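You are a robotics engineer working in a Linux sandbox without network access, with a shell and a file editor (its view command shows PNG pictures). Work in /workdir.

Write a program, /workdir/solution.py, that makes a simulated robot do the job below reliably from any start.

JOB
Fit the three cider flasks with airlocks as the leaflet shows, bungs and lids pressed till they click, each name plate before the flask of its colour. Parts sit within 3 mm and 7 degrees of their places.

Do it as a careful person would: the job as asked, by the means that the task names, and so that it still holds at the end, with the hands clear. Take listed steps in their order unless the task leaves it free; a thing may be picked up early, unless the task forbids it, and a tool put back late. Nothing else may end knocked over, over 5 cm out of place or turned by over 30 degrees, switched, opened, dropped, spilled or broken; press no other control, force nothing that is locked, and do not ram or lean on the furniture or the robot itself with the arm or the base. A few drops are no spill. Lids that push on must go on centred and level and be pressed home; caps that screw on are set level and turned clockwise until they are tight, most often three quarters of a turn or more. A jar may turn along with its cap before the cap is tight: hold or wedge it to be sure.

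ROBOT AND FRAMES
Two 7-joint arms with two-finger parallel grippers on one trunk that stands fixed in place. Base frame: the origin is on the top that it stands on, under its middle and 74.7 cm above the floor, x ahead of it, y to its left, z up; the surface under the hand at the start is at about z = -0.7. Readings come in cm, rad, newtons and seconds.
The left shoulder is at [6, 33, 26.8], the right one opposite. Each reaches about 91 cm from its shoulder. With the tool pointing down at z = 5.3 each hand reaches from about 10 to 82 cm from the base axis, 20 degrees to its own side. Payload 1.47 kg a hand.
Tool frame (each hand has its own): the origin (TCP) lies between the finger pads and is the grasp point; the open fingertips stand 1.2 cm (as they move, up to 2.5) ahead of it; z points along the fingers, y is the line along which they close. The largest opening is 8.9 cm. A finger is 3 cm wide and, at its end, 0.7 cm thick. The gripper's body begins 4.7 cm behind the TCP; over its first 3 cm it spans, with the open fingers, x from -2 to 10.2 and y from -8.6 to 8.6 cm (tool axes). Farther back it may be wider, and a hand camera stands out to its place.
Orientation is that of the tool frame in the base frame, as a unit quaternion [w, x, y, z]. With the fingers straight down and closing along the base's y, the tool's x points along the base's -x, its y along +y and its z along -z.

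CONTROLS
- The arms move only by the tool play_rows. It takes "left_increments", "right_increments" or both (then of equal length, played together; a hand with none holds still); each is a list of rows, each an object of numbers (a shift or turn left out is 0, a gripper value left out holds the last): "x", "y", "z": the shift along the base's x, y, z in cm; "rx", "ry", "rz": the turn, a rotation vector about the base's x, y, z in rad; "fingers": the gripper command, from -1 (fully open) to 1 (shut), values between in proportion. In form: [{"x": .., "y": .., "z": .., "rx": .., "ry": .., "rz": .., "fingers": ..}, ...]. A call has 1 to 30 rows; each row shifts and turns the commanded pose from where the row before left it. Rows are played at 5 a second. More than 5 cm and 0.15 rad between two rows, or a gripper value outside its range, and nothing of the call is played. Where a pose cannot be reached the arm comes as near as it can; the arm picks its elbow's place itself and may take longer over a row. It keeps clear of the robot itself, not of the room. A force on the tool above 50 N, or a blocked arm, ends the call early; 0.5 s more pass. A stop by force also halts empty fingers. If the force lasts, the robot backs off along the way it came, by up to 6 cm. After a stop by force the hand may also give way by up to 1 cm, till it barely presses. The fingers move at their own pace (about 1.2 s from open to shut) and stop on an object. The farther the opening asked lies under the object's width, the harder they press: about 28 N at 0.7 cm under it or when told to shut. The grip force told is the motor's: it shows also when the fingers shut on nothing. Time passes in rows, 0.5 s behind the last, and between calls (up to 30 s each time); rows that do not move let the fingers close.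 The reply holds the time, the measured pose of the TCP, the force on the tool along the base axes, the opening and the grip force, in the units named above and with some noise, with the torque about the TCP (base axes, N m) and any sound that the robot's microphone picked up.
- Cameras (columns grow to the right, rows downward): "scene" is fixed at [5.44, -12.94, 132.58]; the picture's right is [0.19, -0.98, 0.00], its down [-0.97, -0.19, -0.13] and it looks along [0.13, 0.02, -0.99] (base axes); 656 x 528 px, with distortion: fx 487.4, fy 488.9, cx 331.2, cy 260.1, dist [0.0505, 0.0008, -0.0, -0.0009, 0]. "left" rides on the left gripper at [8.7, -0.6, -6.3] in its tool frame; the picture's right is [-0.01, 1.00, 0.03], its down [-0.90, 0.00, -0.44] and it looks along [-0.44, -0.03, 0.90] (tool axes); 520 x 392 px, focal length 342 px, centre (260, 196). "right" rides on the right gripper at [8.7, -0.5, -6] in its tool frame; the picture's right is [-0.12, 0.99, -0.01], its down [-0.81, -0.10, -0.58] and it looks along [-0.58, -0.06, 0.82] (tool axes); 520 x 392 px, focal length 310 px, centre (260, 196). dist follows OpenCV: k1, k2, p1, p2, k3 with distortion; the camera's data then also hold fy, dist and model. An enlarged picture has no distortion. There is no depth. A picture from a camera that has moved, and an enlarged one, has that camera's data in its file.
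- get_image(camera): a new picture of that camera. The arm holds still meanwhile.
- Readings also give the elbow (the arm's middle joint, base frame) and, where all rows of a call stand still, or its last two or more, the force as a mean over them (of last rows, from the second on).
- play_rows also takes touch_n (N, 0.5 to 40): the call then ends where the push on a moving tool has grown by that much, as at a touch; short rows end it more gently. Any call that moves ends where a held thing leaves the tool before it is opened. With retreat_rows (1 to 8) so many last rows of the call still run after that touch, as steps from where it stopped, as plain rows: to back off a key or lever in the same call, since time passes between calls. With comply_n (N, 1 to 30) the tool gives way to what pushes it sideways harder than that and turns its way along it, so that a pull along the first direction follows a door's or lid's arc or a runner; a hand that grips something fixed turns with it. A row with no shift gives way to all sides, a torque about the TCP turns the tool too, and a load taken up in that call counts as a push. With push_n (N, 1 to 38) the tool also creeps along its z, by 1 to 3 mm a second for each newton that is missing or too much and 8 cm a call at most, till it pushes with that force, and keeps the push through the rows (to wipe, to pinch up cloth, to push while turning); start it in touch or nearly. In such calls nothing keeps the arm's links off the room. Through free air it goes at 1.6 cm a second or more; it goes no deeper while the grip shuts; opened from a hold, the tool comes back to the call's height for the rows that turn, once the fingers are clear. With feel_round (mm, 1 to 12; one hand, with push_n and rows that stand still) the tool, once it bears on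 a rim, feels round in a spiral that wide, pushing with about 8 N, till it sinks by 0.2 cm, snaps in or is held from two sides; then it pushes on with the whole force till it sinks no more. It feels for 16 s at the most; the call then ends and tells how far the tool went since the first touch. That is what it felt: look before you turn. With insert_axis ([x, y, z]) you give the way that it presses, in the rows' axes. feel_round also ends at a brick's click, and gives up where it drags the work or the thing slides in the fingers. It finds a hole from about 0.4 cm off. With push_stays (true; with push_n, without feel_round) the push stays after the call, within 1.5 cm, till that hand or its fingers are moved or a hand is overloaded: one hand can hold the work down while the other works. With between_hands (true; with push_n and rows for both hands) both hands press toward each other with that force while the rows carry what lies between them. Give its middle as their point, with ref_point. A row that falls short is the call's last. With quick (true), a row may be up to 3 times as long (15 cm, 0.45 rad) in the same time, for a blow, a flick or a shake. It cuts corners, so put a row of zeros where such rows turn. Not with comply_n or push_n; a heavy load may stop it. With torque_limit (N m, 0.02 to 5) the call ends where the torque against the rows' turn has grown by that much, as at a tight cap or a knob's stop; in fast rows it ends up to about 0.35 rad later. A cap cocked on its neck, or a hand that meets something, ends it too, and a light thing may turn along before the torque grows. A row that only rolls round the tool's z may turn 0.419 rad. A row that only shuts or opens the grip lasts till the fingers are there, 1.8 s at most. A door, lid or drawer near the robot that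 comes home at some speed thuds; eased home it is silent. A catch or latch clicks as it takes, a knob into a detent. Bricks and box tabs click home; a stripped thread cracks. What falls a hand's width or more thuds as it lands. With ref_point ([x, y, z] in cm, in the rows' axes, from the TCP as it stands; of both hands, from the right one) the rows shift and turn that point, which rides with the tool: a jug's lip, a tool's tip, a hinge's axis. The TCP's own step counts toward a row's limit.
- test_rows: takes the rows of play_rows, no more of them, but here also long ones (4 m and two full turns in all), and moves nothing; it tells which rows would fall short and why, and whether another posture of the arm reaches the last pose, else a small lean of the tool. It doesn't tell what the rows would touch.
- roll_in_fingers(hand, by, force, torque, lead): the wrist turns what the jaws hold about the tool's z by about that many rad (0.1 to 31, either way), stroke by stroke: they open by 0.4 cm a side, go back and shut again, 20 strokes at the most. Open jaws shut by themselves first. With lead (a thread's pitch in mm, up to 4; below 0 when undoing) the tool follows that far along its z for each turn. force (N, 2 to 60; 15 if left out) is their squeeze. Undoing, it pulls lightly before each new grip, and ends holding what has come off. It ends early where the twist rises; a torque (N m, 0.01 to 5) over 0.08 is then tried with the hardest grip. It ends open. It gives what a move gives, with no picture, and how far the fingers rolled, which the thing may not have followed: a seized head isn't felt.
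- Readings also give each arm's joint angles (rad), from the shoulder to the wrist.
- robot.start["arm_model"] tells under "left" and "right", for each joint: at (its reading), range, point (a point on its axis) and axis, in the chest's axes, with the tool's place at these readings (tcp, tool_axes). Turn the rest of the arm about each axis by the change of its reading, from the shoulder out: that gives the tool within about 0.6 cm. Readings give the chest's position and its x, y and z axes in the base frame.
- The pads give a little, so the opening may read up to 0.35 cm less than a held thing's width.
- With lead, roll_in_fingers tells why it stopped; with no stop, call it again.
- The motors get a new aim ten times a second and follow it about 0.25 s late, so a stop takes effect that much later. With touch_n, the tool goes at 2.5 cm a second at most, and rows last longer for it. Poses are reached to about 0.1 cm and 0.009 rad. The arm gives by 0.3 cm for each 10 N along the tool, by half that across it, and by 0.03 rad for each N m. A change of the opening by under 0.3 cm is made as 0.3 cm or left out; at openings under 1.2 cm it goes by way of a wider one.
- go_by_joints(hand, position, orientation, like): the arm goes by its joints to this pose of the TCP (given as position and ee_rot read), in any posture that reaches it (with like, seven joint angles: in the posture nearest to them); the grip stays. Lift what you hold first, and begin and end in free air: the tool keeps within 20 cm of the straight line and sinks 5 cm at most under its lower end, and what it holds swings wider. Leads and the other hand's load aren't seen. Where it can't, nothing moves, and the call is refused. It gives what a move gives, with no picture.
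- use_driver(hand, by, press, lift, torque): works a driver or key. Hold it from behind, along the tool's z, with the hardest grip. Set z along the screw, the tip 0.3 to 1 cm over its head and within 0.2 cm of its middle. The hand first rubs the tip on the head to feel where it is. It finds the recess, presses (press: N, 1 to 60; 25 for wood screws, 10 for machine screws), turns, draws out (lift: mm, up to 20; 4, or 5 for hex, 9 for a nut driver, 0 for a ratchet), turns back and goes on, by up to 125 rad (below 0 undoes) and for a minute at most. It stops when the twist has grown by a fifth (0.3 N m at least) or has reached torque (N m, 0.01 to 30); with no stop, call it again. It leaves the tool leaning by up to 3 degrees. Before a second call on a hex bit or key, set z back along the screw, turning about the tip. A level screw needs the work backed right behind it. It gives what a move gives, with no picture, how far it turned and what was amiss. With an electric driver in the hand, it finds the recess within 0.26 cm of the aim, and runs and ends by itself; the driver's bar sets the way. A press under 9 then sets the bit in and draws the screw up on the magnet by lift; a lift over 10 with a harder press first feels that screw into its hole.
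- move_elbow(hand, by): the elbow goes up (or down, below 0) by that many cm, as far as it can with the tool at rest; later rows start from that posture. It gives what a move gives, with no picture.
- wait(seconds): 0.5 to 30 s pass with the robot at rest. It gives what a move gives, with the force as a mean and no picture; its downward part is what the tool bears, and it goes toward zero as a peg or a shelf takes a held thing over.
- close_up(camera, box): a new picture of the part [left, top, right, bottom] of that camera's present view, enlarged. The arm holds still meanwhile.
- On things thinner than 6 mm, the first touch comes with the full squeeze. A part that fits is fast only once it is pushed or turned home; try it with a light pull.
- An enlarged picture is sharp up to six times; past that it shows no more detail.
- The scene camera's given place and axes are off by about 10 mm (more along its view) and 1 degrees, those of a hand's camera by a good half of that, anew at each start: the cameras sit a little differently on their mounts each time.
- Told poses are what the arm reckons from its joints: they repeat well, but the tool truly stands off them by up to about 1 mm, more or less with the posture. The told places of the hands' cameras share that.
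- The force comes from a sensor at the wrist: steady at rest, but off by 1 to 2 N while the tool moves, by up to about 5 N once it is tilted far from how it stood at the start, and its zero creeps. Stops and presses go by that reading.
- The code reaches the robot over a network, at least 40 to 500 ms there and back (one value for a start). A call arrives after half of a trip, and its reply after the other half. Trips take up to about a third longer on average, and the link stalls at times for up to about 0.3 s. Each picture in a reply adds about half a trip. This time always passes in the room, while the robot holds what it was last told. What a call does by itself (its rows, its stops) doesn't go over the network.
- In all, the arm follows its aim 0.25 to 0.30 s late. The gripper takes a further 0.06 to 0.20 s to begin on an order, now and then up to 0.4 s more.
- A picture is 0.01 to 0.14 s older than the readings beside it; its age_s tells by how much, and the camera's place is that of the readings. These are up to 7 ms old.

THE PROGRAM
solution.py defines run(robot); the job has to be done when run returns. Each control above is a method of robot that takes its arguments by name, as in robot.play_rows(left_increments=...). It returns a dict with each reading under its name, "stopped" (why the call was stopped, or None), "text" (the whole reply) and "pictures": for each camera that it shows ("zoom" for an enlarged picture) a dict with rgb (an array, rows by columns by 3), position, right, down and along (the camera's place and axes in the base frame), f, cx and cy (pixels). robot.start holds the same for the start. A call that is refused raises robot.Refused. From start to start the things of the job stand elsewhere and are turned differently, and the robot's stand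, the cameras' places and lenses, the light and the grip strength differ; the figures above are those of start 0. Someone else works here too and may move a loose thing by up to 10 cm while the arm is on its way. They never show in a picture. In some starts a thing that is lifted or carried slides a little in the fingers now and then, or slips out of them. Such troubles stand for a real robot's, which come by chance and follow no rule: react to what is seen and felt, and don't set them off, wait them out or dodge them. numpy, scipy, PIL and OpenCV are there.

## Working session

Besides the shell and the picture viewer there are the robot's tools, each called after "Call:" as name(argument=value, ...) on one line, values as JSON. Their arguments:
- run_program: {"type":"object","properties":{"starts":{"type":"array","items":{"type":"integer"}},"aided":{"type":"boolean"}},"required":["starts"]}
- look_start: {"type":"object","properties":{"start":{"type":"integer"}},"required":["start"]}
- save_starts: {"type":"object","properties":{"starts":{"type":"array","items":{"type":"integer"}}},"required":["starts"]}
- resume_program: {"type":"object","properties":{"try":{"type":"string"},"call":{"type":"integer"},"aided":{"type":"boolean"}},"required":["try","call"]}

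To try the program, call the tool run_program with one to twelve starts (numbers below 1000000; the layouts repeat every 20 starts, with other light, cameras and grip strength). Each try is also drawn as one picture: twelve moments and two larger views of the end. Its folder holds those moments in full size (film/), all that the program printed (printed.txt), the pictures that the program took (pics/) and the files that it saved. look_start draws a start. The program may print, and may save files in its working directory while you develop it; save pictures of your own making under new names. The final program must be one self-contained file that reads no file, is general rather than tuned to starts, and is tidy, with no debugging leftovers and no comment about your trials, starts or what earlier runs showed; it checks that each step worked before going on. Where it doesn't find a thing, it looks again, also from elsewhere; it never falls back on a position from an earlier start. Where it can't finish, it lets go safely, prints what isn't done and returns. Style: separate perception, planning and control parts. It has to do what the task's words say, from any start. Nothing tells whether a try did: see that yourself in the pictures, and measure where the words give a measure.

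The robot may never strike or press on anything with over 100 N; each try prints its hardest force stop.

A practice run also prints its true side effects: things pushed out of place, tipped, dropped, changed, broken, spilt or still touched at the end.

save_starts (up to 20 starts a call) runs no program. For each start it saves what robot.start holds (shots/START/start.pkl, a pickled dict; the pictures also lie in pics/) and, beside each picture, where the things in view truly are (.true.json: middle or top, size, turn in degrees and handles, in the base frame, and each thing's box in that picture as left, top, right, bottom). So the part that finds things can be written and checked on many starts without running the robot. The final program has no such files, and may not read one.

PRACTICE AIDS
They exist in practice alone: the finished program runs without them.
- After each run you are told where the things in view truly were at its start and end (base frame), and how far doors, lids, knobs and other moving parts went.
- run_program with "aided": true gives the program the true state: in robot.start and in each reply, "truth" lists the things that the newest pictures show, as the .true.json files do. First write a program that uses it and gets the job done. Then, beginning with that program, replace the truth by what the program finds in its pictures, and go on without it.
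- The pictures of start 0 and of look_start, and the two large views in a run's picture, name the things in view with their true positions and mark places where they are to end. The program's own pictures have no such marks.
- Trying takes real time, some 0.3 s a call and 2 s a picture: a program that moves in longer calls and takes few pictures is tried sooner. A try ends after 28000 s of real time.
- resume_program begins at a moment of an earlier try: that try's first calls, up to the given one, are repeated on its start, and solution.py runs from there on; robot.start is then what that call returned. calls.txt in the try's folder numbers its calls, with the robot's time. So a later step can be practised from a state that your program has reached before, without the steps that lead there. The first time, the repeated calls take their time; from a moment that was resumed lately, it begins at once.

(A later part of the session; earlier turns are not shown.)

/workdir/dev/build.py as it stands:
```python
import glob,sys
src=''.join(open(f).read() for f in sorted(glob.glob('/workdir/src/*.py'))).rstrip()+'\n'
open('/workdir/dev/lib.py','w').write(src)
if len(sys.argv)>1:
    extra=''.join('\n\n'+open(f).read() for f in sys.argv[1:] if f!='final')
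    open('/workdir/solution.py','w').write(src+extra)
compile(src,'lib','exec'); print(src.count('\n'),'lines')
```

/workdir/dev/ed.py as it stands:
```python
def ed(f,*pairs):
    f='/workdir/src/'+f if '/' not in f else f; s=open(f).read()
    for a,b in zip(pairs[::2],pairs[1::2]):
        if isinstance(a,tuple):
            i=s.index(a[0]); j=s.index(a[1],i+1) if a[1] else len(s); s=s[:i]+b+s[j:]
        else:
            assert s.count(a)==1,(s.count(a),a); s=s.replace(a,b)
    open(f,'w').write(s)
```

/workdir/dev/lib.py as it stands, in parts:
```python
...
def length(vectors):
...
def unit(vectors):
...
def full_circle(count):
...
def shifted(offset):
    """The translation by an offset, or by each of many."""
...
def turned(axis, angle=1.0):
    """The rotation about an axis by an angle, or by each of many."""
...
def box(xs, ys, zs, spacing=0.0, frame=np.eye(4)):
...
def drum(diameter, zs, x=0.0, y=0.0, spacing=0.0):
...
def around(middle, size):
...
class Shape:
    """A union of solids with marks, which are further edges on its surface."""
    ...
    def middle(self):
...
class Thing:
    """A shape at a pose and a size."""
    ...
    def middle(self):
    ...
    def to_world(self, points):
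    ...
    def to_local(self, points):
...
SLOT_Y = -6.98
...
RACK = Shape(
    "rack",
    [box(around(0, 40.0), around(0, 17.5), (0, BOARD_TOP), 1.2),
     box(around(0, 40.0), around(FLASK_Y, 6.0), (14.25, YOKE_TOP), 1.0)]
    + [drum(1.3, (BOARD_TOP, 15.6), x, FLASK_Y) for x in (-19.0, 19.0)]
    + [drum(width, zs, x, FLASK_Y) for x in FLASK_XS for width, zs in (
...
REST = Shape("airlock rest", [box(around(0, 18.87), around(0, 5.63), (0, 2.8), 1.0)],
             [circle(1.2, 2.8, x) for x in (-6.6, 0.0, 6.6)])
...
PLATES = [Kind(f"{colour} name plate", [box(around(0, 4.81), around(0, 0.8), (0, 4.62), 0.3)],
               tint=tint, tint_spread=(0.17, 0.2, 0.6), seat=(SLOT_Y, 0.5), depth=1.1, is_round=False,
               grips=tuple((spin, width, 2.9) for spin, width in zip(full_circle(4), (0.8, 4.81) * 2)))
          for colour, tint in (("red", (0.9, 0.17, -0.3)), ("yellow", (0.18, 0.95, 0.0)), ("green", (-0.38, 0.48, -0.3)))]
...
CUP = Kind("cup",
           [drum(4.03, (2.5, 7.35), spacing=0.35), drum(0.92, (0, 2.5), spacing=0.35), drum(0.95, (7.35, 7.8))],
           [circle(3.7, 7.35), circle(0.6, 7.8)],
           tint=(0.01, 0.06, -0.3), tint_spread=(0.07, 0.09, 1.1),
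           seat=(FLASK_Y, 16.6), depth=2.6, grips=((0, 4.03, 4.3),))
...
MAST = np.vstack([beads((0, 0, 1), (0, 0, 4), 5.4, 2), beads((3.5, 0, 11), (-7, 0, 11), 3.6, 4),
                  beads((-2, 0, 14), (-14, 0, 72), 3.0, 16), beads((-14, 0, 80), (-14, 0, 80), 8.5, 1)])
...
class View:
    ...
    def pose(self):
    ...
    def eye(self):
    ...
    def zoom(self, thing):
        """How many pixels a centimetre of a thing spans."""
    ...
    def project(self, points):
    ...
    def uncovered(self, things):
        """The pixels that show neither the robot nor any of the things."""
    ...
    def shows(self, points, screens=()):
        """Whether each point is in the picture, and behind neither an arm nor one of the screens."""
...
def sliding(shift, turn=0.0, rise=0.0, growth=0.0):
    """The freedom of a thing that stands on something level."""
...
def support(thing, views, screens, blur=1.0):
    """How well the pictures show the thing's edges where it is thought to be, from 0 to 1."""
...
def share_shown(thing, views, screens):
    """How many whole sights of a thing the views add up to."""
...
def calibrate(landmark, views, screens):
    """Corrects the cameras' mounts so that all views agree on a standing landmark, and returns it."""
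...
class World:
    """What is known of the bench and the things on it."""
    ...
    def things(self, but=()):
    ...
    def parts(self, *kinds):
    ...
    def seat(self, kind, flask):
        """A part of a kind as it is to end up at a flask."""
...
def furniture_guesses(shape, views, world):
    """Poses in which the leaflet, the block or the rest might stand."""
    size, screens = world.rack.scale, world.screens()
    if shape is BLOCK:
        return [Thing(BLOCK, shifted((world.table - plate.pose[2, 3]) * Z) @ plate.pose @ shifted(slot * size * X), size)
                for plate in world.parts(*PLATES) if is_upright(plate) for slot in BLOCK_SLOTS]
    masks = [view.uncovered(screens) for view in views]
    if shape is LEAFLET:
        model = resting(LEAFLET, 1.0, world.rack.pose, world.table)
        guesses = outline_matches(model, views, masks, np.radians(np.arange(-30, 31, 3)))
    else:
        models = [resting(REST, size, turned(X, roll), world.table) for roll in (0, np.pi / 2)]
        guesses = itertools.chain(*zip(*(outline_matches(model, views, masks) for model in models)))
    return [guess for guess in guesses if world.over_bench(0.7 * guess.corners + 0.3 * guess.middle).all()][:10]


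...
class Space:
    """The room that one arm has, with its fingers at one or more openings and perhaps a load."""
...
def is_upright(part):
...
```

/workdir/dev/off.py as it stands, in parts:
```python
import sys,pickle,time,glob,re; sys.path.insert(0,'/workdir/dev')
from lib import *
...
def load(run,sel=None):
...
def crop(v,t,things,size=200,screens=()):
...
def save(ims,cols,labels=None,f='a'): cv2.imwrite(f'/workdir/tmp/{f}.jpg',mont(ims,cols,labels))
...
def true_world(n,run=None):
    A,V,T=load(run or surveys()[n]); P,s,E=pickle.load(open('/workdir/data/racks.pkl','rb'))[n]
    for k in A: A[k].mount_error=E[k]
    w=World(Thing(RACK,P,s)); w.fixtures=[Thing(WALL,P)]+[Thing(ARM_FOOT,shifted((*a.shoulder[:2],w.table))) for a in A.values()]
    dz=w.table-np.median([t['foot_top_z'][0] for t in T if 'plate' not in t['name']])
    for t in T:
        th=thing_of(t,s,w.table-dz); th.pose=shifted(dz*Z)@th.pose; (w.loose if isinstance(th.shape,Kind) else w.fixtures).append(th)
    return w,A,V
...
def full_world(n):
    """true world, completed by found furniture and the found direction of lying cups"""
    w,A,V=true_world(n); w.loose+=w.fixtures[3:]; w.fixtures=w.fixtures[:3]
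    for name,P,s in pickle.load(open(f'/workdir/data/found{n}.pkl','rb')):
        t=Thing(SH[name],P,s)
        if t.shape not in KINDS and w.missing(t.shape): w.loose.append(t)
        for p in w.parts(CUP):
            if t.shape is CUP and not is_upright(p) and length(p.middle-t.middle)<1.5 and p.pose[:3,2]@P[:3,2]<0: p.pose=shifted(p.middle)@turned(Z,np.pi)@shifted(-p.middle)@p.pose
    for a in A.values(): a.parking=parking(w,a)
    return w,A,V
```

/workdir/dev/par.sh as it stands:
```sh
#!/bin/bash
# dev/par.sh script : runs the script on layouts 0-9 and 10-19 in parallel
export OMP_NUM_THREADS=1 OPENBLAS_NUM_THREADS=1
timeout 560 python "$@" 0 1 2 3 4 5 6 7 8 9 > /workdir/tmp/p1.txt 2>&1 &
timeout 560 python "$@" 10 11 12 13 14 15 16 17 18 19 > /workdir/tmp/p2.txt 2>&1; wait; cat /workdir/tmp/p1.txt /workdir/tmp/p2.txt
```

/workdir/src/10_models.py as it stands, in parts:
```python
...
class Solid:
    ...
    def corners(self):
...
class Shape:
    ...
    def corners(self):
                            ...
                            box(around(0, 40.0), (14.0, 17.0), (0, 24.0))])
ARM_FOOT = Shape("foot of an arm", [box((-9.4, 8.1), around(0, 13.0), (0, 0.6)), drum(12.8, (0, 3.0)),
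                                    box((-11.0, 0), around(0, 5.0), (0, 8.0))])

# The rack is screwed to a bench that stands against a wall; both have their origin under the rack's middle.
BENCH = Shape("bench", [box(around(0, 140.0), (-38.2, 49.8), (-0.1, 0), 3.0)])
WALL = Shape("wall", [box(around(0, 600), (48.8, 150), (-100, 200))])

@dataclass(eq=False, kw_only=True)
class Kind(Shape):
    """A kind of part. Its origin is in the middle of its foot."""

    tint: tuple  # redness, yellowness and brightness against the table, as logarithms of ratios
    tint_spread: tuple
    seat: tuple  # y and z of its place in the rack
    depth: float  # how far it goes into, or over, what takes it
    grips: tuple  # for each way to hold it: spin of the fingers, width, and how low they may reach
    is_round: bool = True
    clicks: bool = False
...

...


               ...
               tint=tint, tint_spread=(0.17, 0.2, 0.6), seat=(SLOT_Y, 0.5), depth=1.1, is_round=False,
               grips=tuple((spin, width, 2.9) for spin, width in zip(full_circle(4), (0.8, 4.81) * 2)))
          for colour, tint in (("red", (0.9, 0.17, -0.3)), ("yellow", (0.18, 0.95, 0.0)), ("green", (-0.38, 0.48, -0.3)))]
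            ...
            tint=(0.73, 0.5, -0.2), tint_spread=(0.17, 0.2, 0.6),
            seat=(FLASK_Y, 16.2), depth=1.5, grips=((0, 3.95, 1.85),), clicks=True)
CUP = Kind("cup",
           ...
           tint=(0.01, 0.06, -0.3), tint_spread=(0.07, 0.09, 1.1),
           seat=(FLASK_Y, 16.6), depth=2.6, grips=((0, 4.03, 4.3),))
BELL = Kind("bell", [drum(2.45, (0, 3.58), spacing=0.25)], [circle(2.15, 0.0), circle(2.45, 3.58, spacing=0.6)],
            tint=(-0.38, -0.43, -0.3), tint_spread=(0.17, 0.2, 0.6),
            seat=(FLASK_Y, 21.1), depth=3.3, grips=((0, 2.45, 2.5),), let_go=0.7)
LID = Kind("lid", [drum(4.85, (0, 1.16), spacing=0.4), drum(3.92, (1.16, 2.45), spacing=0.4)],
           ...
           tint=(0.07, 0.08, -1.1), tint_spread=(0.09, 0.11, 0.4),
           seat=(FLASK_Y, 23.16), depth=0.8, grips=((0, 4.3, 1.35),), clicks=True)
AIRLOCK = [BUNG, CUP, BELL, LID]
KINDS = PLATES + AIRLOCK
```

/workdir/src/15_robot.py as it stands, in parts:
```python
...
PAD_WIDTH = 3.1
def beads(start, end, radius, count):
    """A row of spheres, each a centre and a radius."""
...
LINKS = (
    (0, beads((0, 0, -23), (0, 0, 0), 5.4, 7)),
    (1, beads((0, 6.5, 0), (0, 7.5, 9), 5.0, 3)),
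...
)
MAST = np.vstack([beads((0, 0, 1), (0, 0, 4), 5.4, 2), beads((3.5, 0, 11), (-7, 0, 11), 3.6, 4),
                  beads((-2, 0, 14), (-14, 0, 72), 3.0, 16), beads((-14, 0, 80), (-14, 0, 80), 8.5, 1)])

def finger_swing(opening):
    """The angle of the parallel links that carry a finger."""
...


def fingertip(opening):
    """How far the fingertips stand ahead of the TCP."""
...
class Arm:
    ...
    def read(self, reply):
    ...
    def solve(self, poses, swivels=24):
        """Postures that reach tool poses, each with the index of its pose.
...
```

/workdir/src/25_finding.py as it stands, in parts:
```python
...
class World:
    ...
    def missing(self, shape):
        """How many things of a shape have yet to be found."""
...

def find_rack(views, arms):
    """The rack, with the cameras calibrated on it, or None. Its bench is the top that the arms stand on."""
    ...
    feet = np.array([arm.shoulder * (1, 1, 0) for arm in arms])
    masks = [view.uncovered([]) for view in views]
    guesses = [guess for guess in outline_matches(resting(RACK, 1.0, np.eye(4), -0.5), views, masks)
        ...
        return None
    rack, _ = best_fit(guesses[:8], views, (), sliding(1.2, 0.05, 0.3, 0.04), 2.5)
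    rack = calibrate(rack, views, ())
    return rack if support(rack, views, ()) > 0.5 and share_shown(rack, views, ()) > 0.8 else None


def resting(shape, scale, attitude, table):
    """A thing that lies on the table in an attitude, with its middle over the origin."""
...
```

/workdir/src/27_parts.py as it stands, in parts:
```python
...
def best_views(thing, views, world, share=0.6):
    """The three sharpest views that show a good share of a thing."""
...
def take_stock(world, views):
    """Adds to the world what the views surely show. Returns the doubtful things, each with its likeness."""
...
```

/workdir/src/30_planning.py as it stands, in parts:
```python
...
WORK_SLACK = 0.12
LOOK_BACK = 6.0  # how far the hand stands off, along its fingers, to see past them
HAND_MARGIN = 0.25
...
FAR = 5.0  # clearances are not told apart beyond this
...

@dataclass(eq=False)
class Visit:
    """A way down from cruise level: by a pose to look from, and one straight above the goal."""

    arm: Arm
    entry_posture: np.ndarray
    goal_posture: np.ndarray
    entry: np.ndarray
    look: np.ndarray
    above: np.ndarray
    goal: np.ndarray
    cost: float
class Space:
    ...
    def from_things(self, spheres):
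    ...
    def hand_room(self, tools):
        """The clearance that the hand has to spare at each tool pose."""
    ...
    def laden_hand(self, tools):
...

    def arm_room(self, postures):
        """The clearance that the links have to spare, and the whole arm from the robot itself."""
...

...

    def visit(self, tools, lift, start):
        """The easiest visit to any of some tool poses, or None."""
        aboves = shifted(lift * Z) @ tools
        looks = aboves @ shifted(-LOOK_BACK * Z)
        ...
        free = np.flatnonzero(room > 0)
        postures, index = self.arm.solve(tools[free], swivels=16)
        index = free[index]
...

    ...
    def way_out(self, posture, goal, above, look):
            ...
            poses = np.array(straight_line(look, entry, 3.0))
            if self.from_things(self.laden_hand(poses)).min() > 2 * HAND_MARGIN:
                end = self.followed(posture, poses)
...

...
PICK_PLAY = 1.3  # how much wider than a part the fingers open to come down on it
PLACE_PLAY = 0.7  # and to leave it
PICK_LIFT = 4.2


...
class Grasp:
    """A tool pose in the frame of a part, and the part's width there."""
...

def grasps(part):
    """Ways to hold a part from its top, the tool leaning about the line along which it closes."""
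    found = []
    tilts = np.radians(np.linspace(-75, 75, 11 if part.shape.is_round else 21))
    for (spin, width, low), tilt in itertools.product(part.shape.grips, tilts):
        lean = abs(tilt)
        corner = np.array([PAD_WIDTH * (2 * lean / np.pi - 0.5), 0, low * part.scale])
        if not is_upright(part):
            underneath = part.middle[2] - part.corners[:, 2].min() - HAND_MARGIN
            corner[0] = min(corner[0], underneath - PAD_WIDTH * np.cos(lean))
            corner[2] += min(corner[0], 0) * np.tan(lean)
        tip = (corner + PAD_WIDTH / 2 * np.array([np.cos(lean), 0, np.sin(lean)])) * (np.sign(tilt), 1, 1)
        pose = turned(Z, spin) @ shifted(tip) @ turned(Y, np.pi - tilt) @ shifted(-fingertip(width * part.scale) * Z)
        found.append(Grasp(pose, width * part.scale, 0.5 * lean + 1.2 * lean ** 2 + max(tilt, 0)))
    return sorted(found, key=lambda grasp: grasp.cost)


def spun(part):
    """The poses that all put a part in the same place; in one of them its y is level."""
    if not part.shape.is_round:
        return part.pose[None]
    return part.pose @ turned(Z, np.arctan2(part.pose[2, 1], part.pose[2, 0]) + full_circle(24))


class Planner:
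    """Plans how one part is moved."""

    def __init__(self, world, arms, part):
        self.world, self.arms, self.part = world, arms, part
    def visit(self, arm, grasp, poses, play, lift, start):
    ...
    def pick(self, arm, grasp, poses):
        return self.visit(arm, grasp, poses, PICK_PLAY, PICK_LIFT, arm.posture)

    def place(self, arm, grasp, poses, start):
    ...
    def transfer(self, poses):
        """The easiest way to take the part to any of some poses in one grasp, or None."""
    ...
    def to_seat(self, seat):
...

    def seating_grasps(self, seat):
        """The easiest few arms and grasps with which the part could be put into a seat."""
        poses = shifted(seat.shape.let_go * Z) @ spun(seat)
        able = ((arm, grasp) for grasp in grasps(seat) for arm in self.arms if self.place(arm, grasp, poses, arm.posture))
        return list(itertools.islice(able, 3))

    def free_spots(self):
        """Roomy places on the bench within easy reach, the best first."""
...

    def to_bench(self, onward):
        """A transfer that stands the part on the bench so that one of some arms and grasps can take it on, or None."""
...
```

```bash
cd /workdir
cat > tmp/t.py <<'E'
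import sys; sys.path.insert(0,'/workdir/dev')
from off import *
ims=[];labs=[]
for n in (2,3,5,7):
    w,A,V=full_world(n)
    for p in w.parts(CUP):
        if not is_upright(p) or length(p.middle[:2])<14:
            print(n,p.middle,p.pose[:3,2],'rack',w.rack.to_local(p.middle),p.pose[:3,2]@w.rack.pose[:3,:3])
            big=replace(p,scale=1); 
            for v in best_views(p,V,w,.3)[:2]:
                class B: middle=p.middle; radius=14
                ims.append(crop(v,B,[p],300)); labs.append(str(n))
w,A,V=full_world(5); p=w.seat(PLATES[0],1); print(p.middle, w.rack.to_local(A['right'].shoulder)*w.rack.scale, w.rack.scale*SLOT_Y)
class B: middle=p.middle; radius=10
for v in sorted(V,key=lambda v:-v.shows(p.corners,w.things()).sum())[:3]: ims.append(crop(v,B,[p],300)); labs.append('5')
save(ims,5,labs)
E
python tmp/t.py
```

```text
2 [33.4   4.7   1.46] [ 1.   -0.03  0.  ] rack [-33.58  11.2    2.03] [0.1 1.  0. ]
2 [19.7  -6.1   1.46] [-0.95 -0.33  0.  ] rack [-23.5   -3.4    2.03] [ 0.27 -0.96  0.  ]
3 [9.4  4.9  3.57] [0. 0. 1.] rack [-37.57 -20.98   3.86] [0. 0. 1.]
3 [37.2   3.6   1.77] [ 1.   -0.07  0.  ] rack [-38.97   8.     1.98] [-0.02  1.    0.  ]
5 [9.1  0.7  3.38] [0. 0. 1.] rack [-29.65 -14.78   3.97] [0. 0. 1.]
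7 [36.   15.4   1.11] [ 0.95 -0.33  0.  ] rack [-38.72   6.69   2.15] [0.51 0.86 0.  ]
[ 12.97 -30.69   2.18] [  3.22 -13.77  27.53] -7.199850486294172
```

View /workdir/tmp/a.jpg

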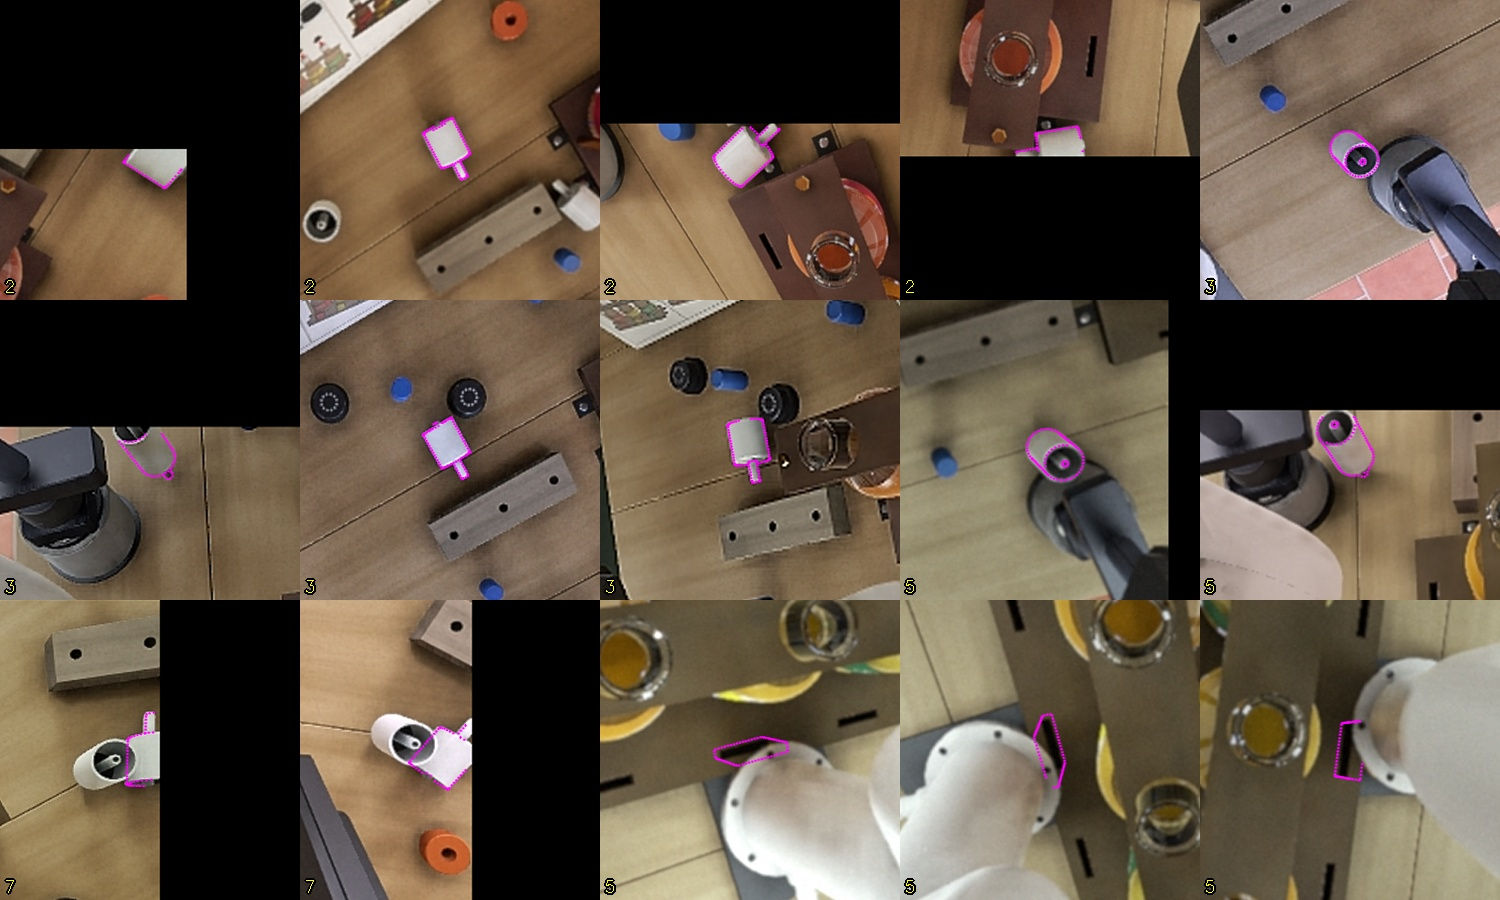

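```bash
cd /workdir && cat > tmp/t.py <<'E'
import sys; sys.path.insert(0,'/workdir/dev')
from off import *
M=Thing(Shape('m',[drum(10.2,(0,3.9),spacing=.5),drum(6.5,(3.9,10.2),spacing=.5),box((-7.5,6),around(0,4.4),(10.2,12.0),.5)]),np.eye(4))
C=Shape('c',[drum(12.6,(0.6,1.9),spacing=.5),drum(9.2,(1.9,20),spacing=.5),box((-9.4,8.1),around(0,13),(0,.6),.7)])
ims=[];labs=[]
for n in (0,3,4,5,9,10,11,16):
    w,A,V=true_world(n); M.pose=shifted(w.table*Z)
    for v in V: v.robot_distance[:]=np.inf
    vs=sorted([v for v in V if v.shows(M.corners,[v.fingers]).mean()>.7],key=lambda v:-v.zoom(M))
    for v in vs[:1]: ims.append(crop(v,M,[M],300)); labs.append(f'{n} {w.table:.1f}')
for n,i in ((16,2),(16,5),(16,7),(16,10),(9,0),(12,0),(17,0)):
    w,A,V=true_world(n); v=V[i]; v.robot_distance[:]=np.inf
    c=min([Thing(C,shifted((*a.shoulder[:2],w.table))) for a in A.values()],key=lambda c:length(v.project(c.middle)-v.centre))
    class B: middle=c.pose[:3,3]+4*Z; radius=11
    ims.append(crop(v,B,[c],300)); labs.append(f'{n} {c.pose[1,3]:.0f}')
save(ims,5,labs)
E
python tmp/t.py
```

```text
(no output)
```

View /workdir/tmp/a.jpg

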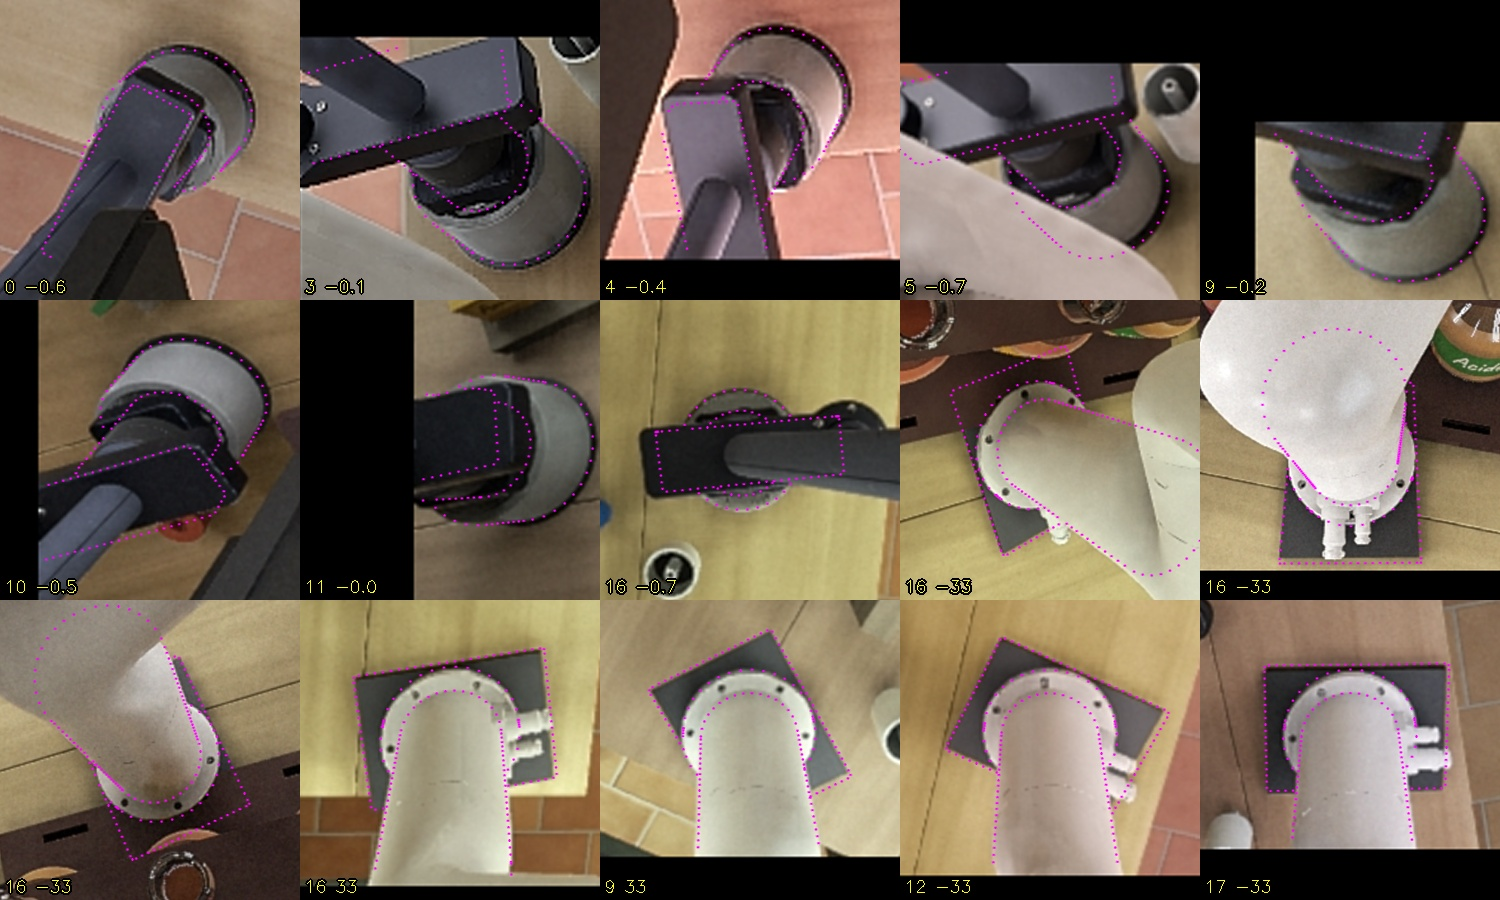

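```bash
cd /workdir && cat > tmp/t.py <<'E'
import sys; sys.path.insert(0,'/workdir/dev')
from off import *
from scipy.optimize import differential_evolution
mk=lambda p:Thing(Shape('m',[box((-12,p[0]),around(0,p[1]),(p[2],p[2]+p[3]),.5)]),np.eye(4))
M=mk([5,4,13,2]); VV=[]
for n in range(20):
    w,A,V=true_world(n)
    for v in V: v.robot_distance[:]=np.inf
    VV+=sorted([v for v in V if v.shows(M.corners,[v.fingers]).mean()>.45],key=lambda v:-v.zoom(M))[:1]
r=differential_evolution(lambda p:-support(mk(p),VV,(),1.5),[(2,7),(3,5),(10,19),(1,3)],maxiter=18,popsize=8,seed=0,polish=False); print(r.x,r.fun)
M=mk(r.x); save([crop(v,M,[M],220) for v in VV[:12]],6)
E
timeout 500 python tmp/t.py
```

```text
[ 6.87  4.88 10.03  1.05] -0.5899385917550835
```

View /workdir/tmp/a.jpg

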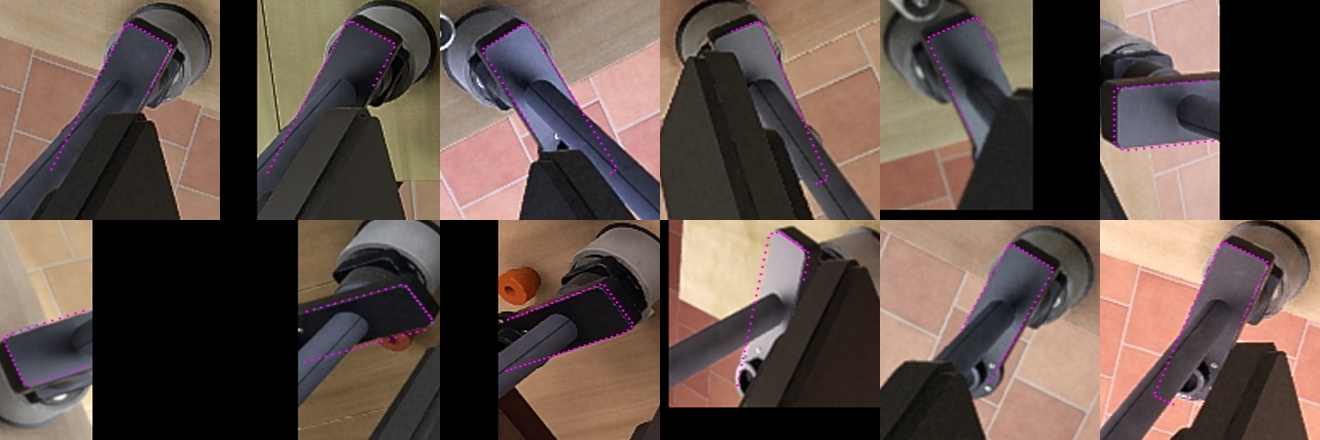

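```bash
cd /workdir && python - <<'E'
import sys; sys.path.insert(0,'dev')
from ed import ed
ed('10_models.py',('ARM_FOOT = Shape','# The rack is screwed'),'\n',
'grips=((0, 4.03, 4.3),)','grips=((0, 4.03, 4.3), (0, 4.03, 5.8))')
ed('15_robot.py','(0, beads((0, 0, -23), (0, 0, 0), 5.4, 7)),','(0, beads((0, 0, -8), (0, 0, 0), 5.2, 3)),\n    (0, beads((0, 3.5, -3.5), (0, 3.5, -3.5), 5.0, 1)),',
('MAST = np.vstack','def finger_swing'),'''MAST = np.vstack([beads((-2, 0, 14), (-14, 0, 72), 3.0, 16), beads((-14, 0, 80), (-14, 0, 80), 8.5, 1)])
MAST_FOOT = Shape("foot of the mast", [drum(11.2, (-1, 4.0)), drum(9.0, (4.0, 9.0)),
                                       box((-16.0, 7.5), around(0, 5.6), (8.2, 11.4))])
ARM_FOOT = Shape("foot of an arm", [box((-9.6, 8.3), around(0, 13.4), (-1, 0)), drum(12.6, (0, 1.6)),
                                    drum(9.8, (1.6, 17.0)), box((-11.0, 0), around(0, 5.0), (0, 8.0))])


''')
ed('25_finding.py','def find_rack(views, arms):','def find_rack(views, arms, screens):','view.uncovered([]) for','view.uncovered(screens) for','views, (), sliding(1.2, 0.05, 0.3, 0.04)','views, screens, sliding(1.2, 0.05, 0.3, 0.04)','calibrate(rack, views, ())','calibrate(rack, views, screens)','support(rack, views, ()) > 0.5 and share_shown(rack, views, ())','support(rack, views, screens) > 0.5 and share_shown(rack, views, screens)')
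ed('30_planning.py','LOOK_BACK = 6.0  # how far the hand stands off, along its fingers, to see past them','LOOK_BACK = 9.5  # how far the hand stands off to see past its fingers',
('        aboves = shifted(lift * Z) @ tools','        postures, index = self.arm.solve(tools[free]'),'''        tools = tools[self.hand_room(tools) > 0]
        if not len(tools):
            return None
        aboves = shifted(lift * Z) @ tools
        rising = shifted(np.outer(np.linspace(0, lift, 3), Z))[:, None] @ tools
        *backing, looks = aboves @ shifted(np.outer(np.linspace(0, lift - LOOK_BACK, 5)[1:], Z))[:, None]
        room = np.minimum(self.hand_room(rising).min(axis=0), self.laden_room(np.array([*backing, looks])).min(axis=0))
        free = np.flatnonzero(room > 0)
''','''    def arm_room(self''','''    def laden_room(self, tools):
        return self.from_things(self.laden_hand(tools)) - HAND_MARGIN

    def arm_room(self''','if self.from_things(self.laden_hand(poses)).min() > 2 * HAND_MARGIN:','if self.laden_room(poses).min() > HAND_MARGIN:',
('def grasps(part)','def spun'),'''def grasps(part):
    """Ways to hold a part, the tool leaning about the line along which it closes; the easiest come first.

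    They come from the part's top, unless it stands on that.
    """
    kind, found = part.shape, []
    frame, grips = np.eye(4), kind.grips
    if part.pose[2, 2] < -0.5:
        widest = kind.solids[0].corners
        frame = shifted(kind.height * part.scale * Z) @ turned(X, np.pi)
        grips = [(np.pi / 2, np.ptp(widest[:, 0]), kind.height - widest[:, 2].max() + 0.3)]
    tilts = np.radians(np.linspace(-90, 90, 13 if kind.is_round else 25))
    underneath = part.middle[2] - part.corners[:, 2].min() - HAND_MARGIN
    reaches = [FAR] if abs(part.pose[2, 2]) > 0.5 else {underneath, min(underneath, 0.6)}
    for (spin, width, low), tilt, reach in itertools.product(grips, tilts, reaches):
        lean = abs(tilt)
        corner = np.array([PAD_WIDTH * (2 * lean / np.pi - 0.5), 0, low * part.scale])
        if reach < FAR:
            corner[0] = min(corner[0], reach - PAD_WIDTH * np.cos(lean))
            corner[2] += min(corner[0], 0) * np.tan(lean)
        tip = (corner + PAD_WIDTH / 2 * np.array([np.cos(lean), 0, np.sin(lean)])) * (np.sign(tilt), 1, 1)
        pose = turned(Z, spin) @ shifted(tip) @ turned(Y, np.pi - tilt) @ shifted(-fingertip(width * part.scale) * Z)
        cost = 0.5 * lean + 1.2 * lean ** 2 + max(tilt, 0) + 0.5 * (low - grips[0][2]) + (reach < underneath)
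        found.append(Grasp(frame @ pose, width * part.scale, cost))
    return sorted(found, key=lambda grasp: grasp.cost)


''','PICK_LIFT = 4.2\n','',
'''        return self.visit(arm, grasp, poses, PICK_PLAY, PICK_LIFT, arm.posture)''','''        on_table = self.part.corners[:, 2].min() < self.world.table + 1 and self.part.shape.is_round
        return self.visit(arm, grasp, poses, PICK_PLAY, 0.8 + (0 if on_table else self.part.shape.depth), arm.posture)''',
('    def seating_grasps','    def free_spots'),'''    def seating_grasps(self, seat):
        """The easiest few arms and grasps with which the part could be put into a seat."""
        poses = shifted(seat.shape.let_go * Z) @ spun(seat)
        able = ((arm, grasp) for grasp in grasps(seat) for arm in self.arms if self.place(arm, grasp, poses, arm.posture))
        return list(itertools.islice(able, 3))

''',('    def to_bench',None),'''    def to_bench(self, attitude, onward):
        """A transfer that rests the part on the bench so that one of some arms and grasps can take it on, or None."""
        if not any(self.pick(arm, grasp, spun(self.part)) for grasp in grasps(self.part) for arm in self.arms):
            return None
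        rested = resting(self.part.shape, self.part.scale, attitude, 0.0)
        for spot in self.free_spots():
            poses = shifted(spot) @ turned(Z, full_circle(12)) @ rested.pose
            handy = [any(self.pick(arm, grasp, pose[None]) for arm, grasp in onward) for pose in poses]
            if any(handy) and (transfer := self.transfer(np.vstack([spun(replace(rested, pose=pose))[::2] for pose in poses[handy]]))):
                return transfer
        return None

    def towards(self, seat):
        """The first transfer on the part's way to a seat, or None."""
        onward = self.seating_grasps(seat)
        lying = resting(seat.shape, seat.scale, turned(Y, np.pi / 2) if seat.shape.is_round else turned(X, -np.pi / 2), 0.0)
        righting = [(arm, grasp) for arm in self.arms for grasp in grasps(lying) if 0.6 < -grasp.pose[2, 2] < 0.8]
        return onward and (self.to_bench(np.eye(4), onward) or self.to_bench(lying.pose, righting))


def next_transfer(world, arms, seat):
    """What to move next so as to fill a seat: a part for it, straight or by way of the bench, or a part in its way."""
    def plans():
        yield from (Planner(world, arms, part).to_seat(seat) for part in parts)
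        yield from (Planner(world, arms, part).towards(seat) for part in parts)
        for part, other in itertools.product(parts, world.parts(*AIRLOCK)):
            if other is not part and length(other.middle - [part.middle, seat.middle]).min() < 15:
                unhindered = Planner(replace(world, loose=[thing for thing in world.loose if thing is not other]), arms, part)
                if unhindered.to_seat(seat) or unhindered.towards(seat):
                    yield Planner(world, arms, other).to_bench(np.eye(4), [(arm, grasps(other)[0]) for arm in arms])

    parts = sorted(world.parts(seat.shape), key=lambda part: world.rack.to_local(part.middle)[0])
    return next(filter(None, plans()), None)


''')
s=open('dev/off.py').read()
s=s.replace("w.fixtures=[Thing(WALL,P)]+[Thing(ARM_FOOT,shifted((*a.shoulder[:2],w.table))) for a in A.values()]","w.fixtures=[Thing(WALL,P),Thing(MAST_FOOT,np.eye(4))]+[Thing(ARM_FOOT,shifted((*a.shoulder[:2],0))) for a in A.values()]").replace("(w.loose if isinstance(th.shape,Kind) else w.fixtures).append(th)","w.loose.append(th)").replace("; w.loose+=w.fixtures[3:]; w.fixtures=w.fixtures[:3]","").replace("if t.shape not in KINDS and w.missing(t.shape)","if t.shape not in KINDS and w.missing(t.shape) and (n,t.shape)!=(14,REST)")
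open('dev/off.py','w').write(s)
E
python dev/build.py; dev/par.sh dev/plan_test.py
```

```text
1534 lines
0 r0e r0e r0e | l0 l0 r0 | r15 r0 r0 | r0 r0 r0 | l0 r0 r0 | 7s
1 r0f>l0e l0f>l-30e r0e | l-15 r-15 r-15 | l-45 l-45 l0 | l0 l0 l15 | l0 l0 l0 | 13s
2 r0f>r-52f r-52f r-52f | r15 l0 r15 | r0 r60 r-75 | r0 r-15 r-15 | r0 r15 r15 | 18s
3 -- r23e r0f>r-60f | l-30 r15 r0 | l-45 r15 r0 | r0 r15 r0 | l0 l-15 r15 | 21s
4 r0f>r-52f r0e r0e | l0 r0 r0 | r0 r0 r0 | r0 r0 r0 | r0 r15 r0 | 12s
5 -- r-52e r-52f | l0 l-15 r30 | r-30 l-15 r15 | r15 r30 r15 | l0 r15 r15 | 16s
6 r0e r0e r0e | r0 r0 r0 | l0 l0 l-30 | r0 r0 r0 | r0 r0 r0 | 8s
7 r0e r0e r0e | r0 r0 r0 | l-60 r0 r0 | r0 r15 r0 | r0 r0 r-15 | 8s
8 r0e r0e r15e | l0 r0 r0 | l0 l0 r-15 | r15 r0 r0 | r-15 l0 l0 | 8s
9 r0e r0e r0e | r0 r0 r0 | l30 l0 r0 | r0 r15 r0 | r0 r0 r0 | 8s
10 r0e l-30e l-67f | r-15 l0 l15 | l-45 r0 r0 | l0 r0 r-15 | r0 l-15 l-15 | 26s
11 r15e Br0e>r0e r0e | l0 l-15 l-30 | l0 l0 l0 | r-45 r-15 r-15 | r0 r0 l15 | 24s
12 -- r0e r23e | l0 l0 r0 | r0 l0 r0 | r-15 r0 r0 | r0 r0 r0 | 14s
13 r0e l0f>l-52f r0e | l0 l0 l0 | l0 l0 l0 | l0 l0 l0 | l0 l0 l0 | 11s
14 r0e r0e r0e | l0 r0 r0 | l0 r0 r0 | r0 r0 r0 | l0 l-15 r0 | 7s
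15 r8f>r-52f r15f>r0e r-30e | l0 r0 r0 | l0 r0 r0 | r0 r0 r0 | l0 l-15 r0 | 25s
16 -- r-38e r0e>r-52f | l0 r30 r15 | r15 r30 r30 | l0 r30 r15 | l0 r30 r15 | 25s
17 r23e r0e r0e>r-52f | l0 l0 r0 | r0 l0 l15 | l0 l-15 r0 | r0 r0 r15 | 13s
18 r0e r0e r0e | r0 r0 r0 | l0 l0 r0 | r-15 r0 r0 | l0 l-15 r0 | 7s
19 r-52f r-52f r-52f | l0 r15 r15 | r0 r15 r15 | r0 r15 r15 | l0 r15 r0 | 15s
```

```bash
cd /workdir && cat > tmp/t.py <<'E'
import sys; sys.path.insert(0,'/workdir/dev')
from off import *
w,A,V=full_world(12); arms=list(A.values()); s=w.seat(PLATES[0],1); a=A['right']; print(w.rack.scale)
np.set_printoptions(precision=1)
for g in grasps(s):
    if g.width<2 and g.pose[1,1]>0 and -80<tilt(g)<-30:
        sp=Space(World(w.rack),a,MAST,(g.width,g.width+.7)); T=s.pose@g.pose
        R=[sp.hand_room(np.array([s.pose@shifted((x,0,z))@g.pose for x in np.arange(-3,3.1,1)]))+HAND_MARGIN for z in (0,1.2,2.4,4)]
        print(tilt(g),(-g.pose[:3,2])[0].round(1),*R)
# overlays: flask profile and the gripper seen by the other camera
RK=replace(w.rack,shape=Shape('r',[replace(s,spacing=.5) for s in RACK.solids])); ims=[]
for n in (6,14,18):
    w,A,V=true_world(n); RK=replace(w.rack,shape=RK.shape)
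    v=min(V[2:10],key=lambda v:unit(w.rack.to_local(v.eye))[1])
    class B: middle=w.rack.to_world((0,0,8)); radius=9
    ims.append(crop(v,B,[RK],400))
A,V,T=load('runs/009_start18'); print([(i,v.tag) for i,v in enumerate(V)][6:22])
save(ims,3)
E
timeout 500 python tmp/t.py
```

```text
0.9436054461785343
-38 0.6 [-1.4 -1.2 -0.7 -0.2  0.4  1.1  0.9] [-0.5 -0.5 -0.4  0.   0.7  1.1  1.1] [-0.5 -0.2  0.3  0.5  0.5  0.5  0.5] [0. 0. 0. 0. 0. 0. 0.]
-45 0.7 [-0.9 -0.9 -0.7 -0.1  0.7  0.8  0.3] [-1.  -0.9 -0.3  0.4  1.2  1.2  0.8] [-0.4  0.   0.4  0.8  0.8  0.8  0.8] [0. 0. 0. 0. 0. 0. 0.]
-52 0.8 [-1.4 -1.1 -0.4  0.3  0.3  0.  -0.2] [-1.1 -0.6 -0.   0.5  0.9  0.6  0.2] [-0.4 -0.3  0.2  0.8  1.2  1.   0.5] [0.1 0.2 0.2 0.2 0.2 0.2 0.2]
-60 0.9 [-1.4 -0.8 -0.1  0.  -0.2 -0.4 -0.6] [-0.9 -0.8 -0.1  0.4  0.1 -0.1 -0.4] [-0.9 -0.3  0.4  0.9  0.7  0.4  0. ] [0.  0.6 0.7 0.7 0.7 0.7 0.7]
-67 0.9 [-1.2 -0.6 -0.1 -0.4 -0.6 -0.7 -0.8] [-1.2 -0.6  0.1 -0.2 -0.4 -0.5 -0.8] [-0.7 -0.3  0.2  0.2 -0.1 -0.1 -0.3] [-0.2  0.1  0.7  1.   0.8  0.5  0.1]
-75 1.0 [-1.1 -0.4 -0.2 -0.5 -0.7 -0.7 -0.9] [-1.1 -0.4 -0.2 -0.5 -0.7 -0.7 -0.9] [-1.1 -0.4 -0.1 -0.4 -0.6 -0.6 -0.9] [-0.6  0.1  0.4  0.1 -0.  -0.1 -0.4]
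[(6, 'grip'), (7, 'fing'), (8, 'grip'), (9, 'fing'), (10, 'grip'), (11, 'fing'), (12, 'grip'), (13, 'fing'), (14, 'bung_above'), (15, 'bung_held'), (16, 'bung_side'), (17, 'bung_side'), (18, 'bung_under'), (19, 'lid_above'), (20, 'lid_held'), (21, 'lid_side')]
```

View /workdir/tmp/a.jpg

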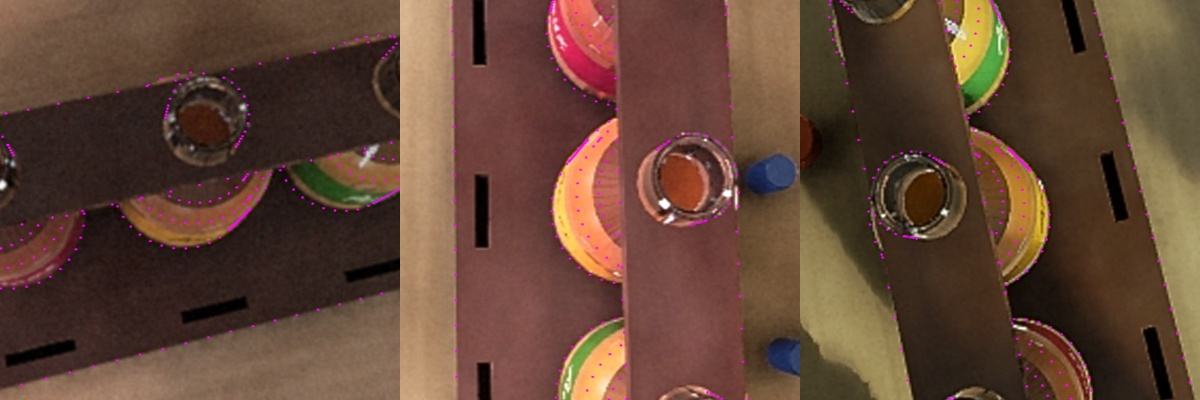

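```bash
cd /workdir && python - <<'E'
import sys; sys.path.insert(0,'dev')
from ed import ed
ed('10_models.py','@dataclass(eq=False, kw_only=True)','''@dataclass
class Grip:
    """A place where the fingers can hold a part."""

    width: float
    low: float  # how near to the part's foot the fingers reach
    spin: float = 0.0  # from the part's y to the line along which they close
    aside: float = 0.0  # how far they stop short of its middle


@dataclass(eq=False, kw_only=True)''',
'grips: tuple  # for each way to hold it: spin of the fingers, width, and how low they may reach','grips: list',
'grips=tuple((spin, width, 2.9) for spin, width in zip(full_circle(4), (0.8, 4.81) * 2)))','''grips=[grip for spin in (0, np.pi) for grip in (
                   Grip(0.8, 2.4, spin), Grip(0.8, 2.4, spin, aside=1.4), Grip(4.81, 2.9, spin + np.pi / 2))])''',
'((0, 3.95, 1.85),)','[Grip(3.95, 1.85)]','((0, 4.03, 4.3), (0, 4.03, 5.8))','[Grip(4.03, 4.3), Grip(4.03, 5.8)]','((0, 2.45, 2.5),)','[Grip(2.45, 2.5), Grip(2.45, 3.15)]','((0, 4.3, 1.35),)','[Grip(4.3, 1.35)]')
ed('30_planning.py',('        tools = tools[self.hand_room(tools) > 0]','        postures, index = self.arm.solve(tools[free]'),'''        tools = tools[self.hand_room(tools) > 0]
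        if not len(tools):
            return None
        aboves = shifted(lift * Z) @ tools
        looks, room = self.stand_offs(aboves, LOOK_BACK - lift)
        room = np.minimum(room, self.hand_room(np.linspace(tools, aboves, 3)).min(axis=0))
        free = np.flatnonzero(room > 0)
''','''    def visit(self, tools, lift, start):''','''    def stand_offs(self, tools, distance):
        """For each tool pose, one farther back along the fingers, swerving if need be, and the room on the way."""
        backs, room = tools.copy(), np.full(len(tools), -FAR)
        for swerve in (0, 0.3 * Y, -0.3 * Y, 0.4 * X, -0.4 * X):
            tight = np.flatnonzero(room < 0.5)
            if len(tight):
                ends = tools[tight] @ shifted(distance * (swerve - Z))
                gained = self.laden_room(np.linspace(tools[tight], ends, 6)[1:]).min(axis=0)
                better = gained > room[tight] + 0.1
                backs[tight[better]], room[tight[better]] = ends[better], gained[better]
        return backs, room

    def visit(self, tools, lift, start):''',
'[(np.pi / 2, np.ptp(widest[:, 0]), kind.height - widest[:, 2].max() + 0.3)]','[Grip(np.ptp(widest[:, 0]), kind.height - widest[:, 2].max() + 0.3, np.pi / 2)]',
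'for (spin, width, low), tilt, reach in itertools.product(grips, tilts, reaches):\n        lean = abs(tilt)','for grip, tilt, reach in itertools.product(grips, tilts, reaches):\n        lean, width = abs(tilt), grip.width * part.scale',
'- 0.5), 0, low * part.scale]','- 0.5) - grip.aside, 0, grip.low * part.scale]','turned(Z, spin) @ shifted(tip)','turned(Z, grip.spin) @ shifted(tip)','fingertip(width * part.scale)','fingertip(width)','0.5 * (low - grips[0][2]) + (reach < underneath)','0.4 * (grip.low - grips[0].low) + 0.1 * grip.aside + (reach < underneath)','Grasp(frame @ pose, width * part.scale, cost)','Grasp(frame @ pose, width, cost)')
E
python dev/build.py; dev/par.sh dev/plan_test.py
```

```text
1556 lines
0 r0e r0e r0e | l0 l0 r0 | r15 r0 r0 | r0 r0 r0 | l0 r0 r0 | 8s
1 l-38f r-38f r0e | l-15 r-15 r-15 | l-45 l-45 l0 | l0 l0 l15 | l0 l0 l0 | 10s
2 r-38f r-38f r38f | r15 l0 r15 | r0 r60 r15 | r0 r15 r15 | r0 r15 r15 | 19s
3 r38f r38f r-52f | l-30 r15 r0 | l-45 r15 r0 | r0 r15 r0 | l0 l-15 r15 | 19s
4 r38f r0e r0e | l0 r0 r0 | r0 r0 r0 | r0 r0 r0 | r0 r15 r0 | 11s
5 r0f>l38f r38f r-38f | l0 l-15 r30 | r15 r15 r15 | r15 r15 r15 | l0 r15 r15 | 24s
6 r0e r0e r0e | r0 r0 r0 | l0 l0 l-30 | r0 r0 r0 | r0 r0 r0 | 12s
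7 r0e r0e r0e | r0 r0 r0 | l-60 r0 r0 | r0 r15 r0 | r0 r0 r-15 | 11s
8 r0e r0e r15e | l0 r0 r0 | l0 l0 r-15 | r-30 r0 r0 | r-15 l0 l0 | 11s
9 r0e r0e r0e | r0 r0 r0 | l-30 r0 r0 | r0 r15 r0 | r0 r0 r0 | 10s
10 r0e r-38f r38f | l0 l0 l15 | l-45 r0 r0 | l0 r0 r-15 | r0 l-15 l-15 | 33s
11 r15e l38f r0e | l0 l-15 l30 | l0 l0 l0 | l-45 r-15 r-15 | r0 r0 l15 | 23s
12 r38f r0e r38f | l0 l0 r0 | r0 l0 r0 | r-15 r0 r0 | l0 r0 r0 | 20s
13 r0e r-38f r0e | l0 l0 l0 | l0 l0 l0 | l0 l0 l0 | l0 l0 l0 | 11s
14 r0e r0e r0e | l0 r0 r0 | l0 r0 r0 | r0 r0 r0 | l0 l-15 r0 | 9s
15 r38f r15f>r0e r38f | l0 l-15 r0 | l0 r0 r0 | r0 r0 r0 | l0 l-15 r0 | 27s
16 -- r38f r38f | l0 r30 r15 | r15 r30 r30 | l0 r30 r15 | l0 r30 r15 | 28s
17 r-38f r0e r-45f | l0 l0 r0 | r0 l0 l15 | l0 l-15 r0 | r0 r0 r15 | 15s
18 r0e r0e r0e | r0 r0 r0 | l0 l0 r0 | r-15 r0 r0 | l0 l-15 r0 | 11s
19 r-45f r38f r38f | l0 r15 r15 | r0 r15 r15 | r0 r0 r15 | l0 r15 r0 | 24s
```

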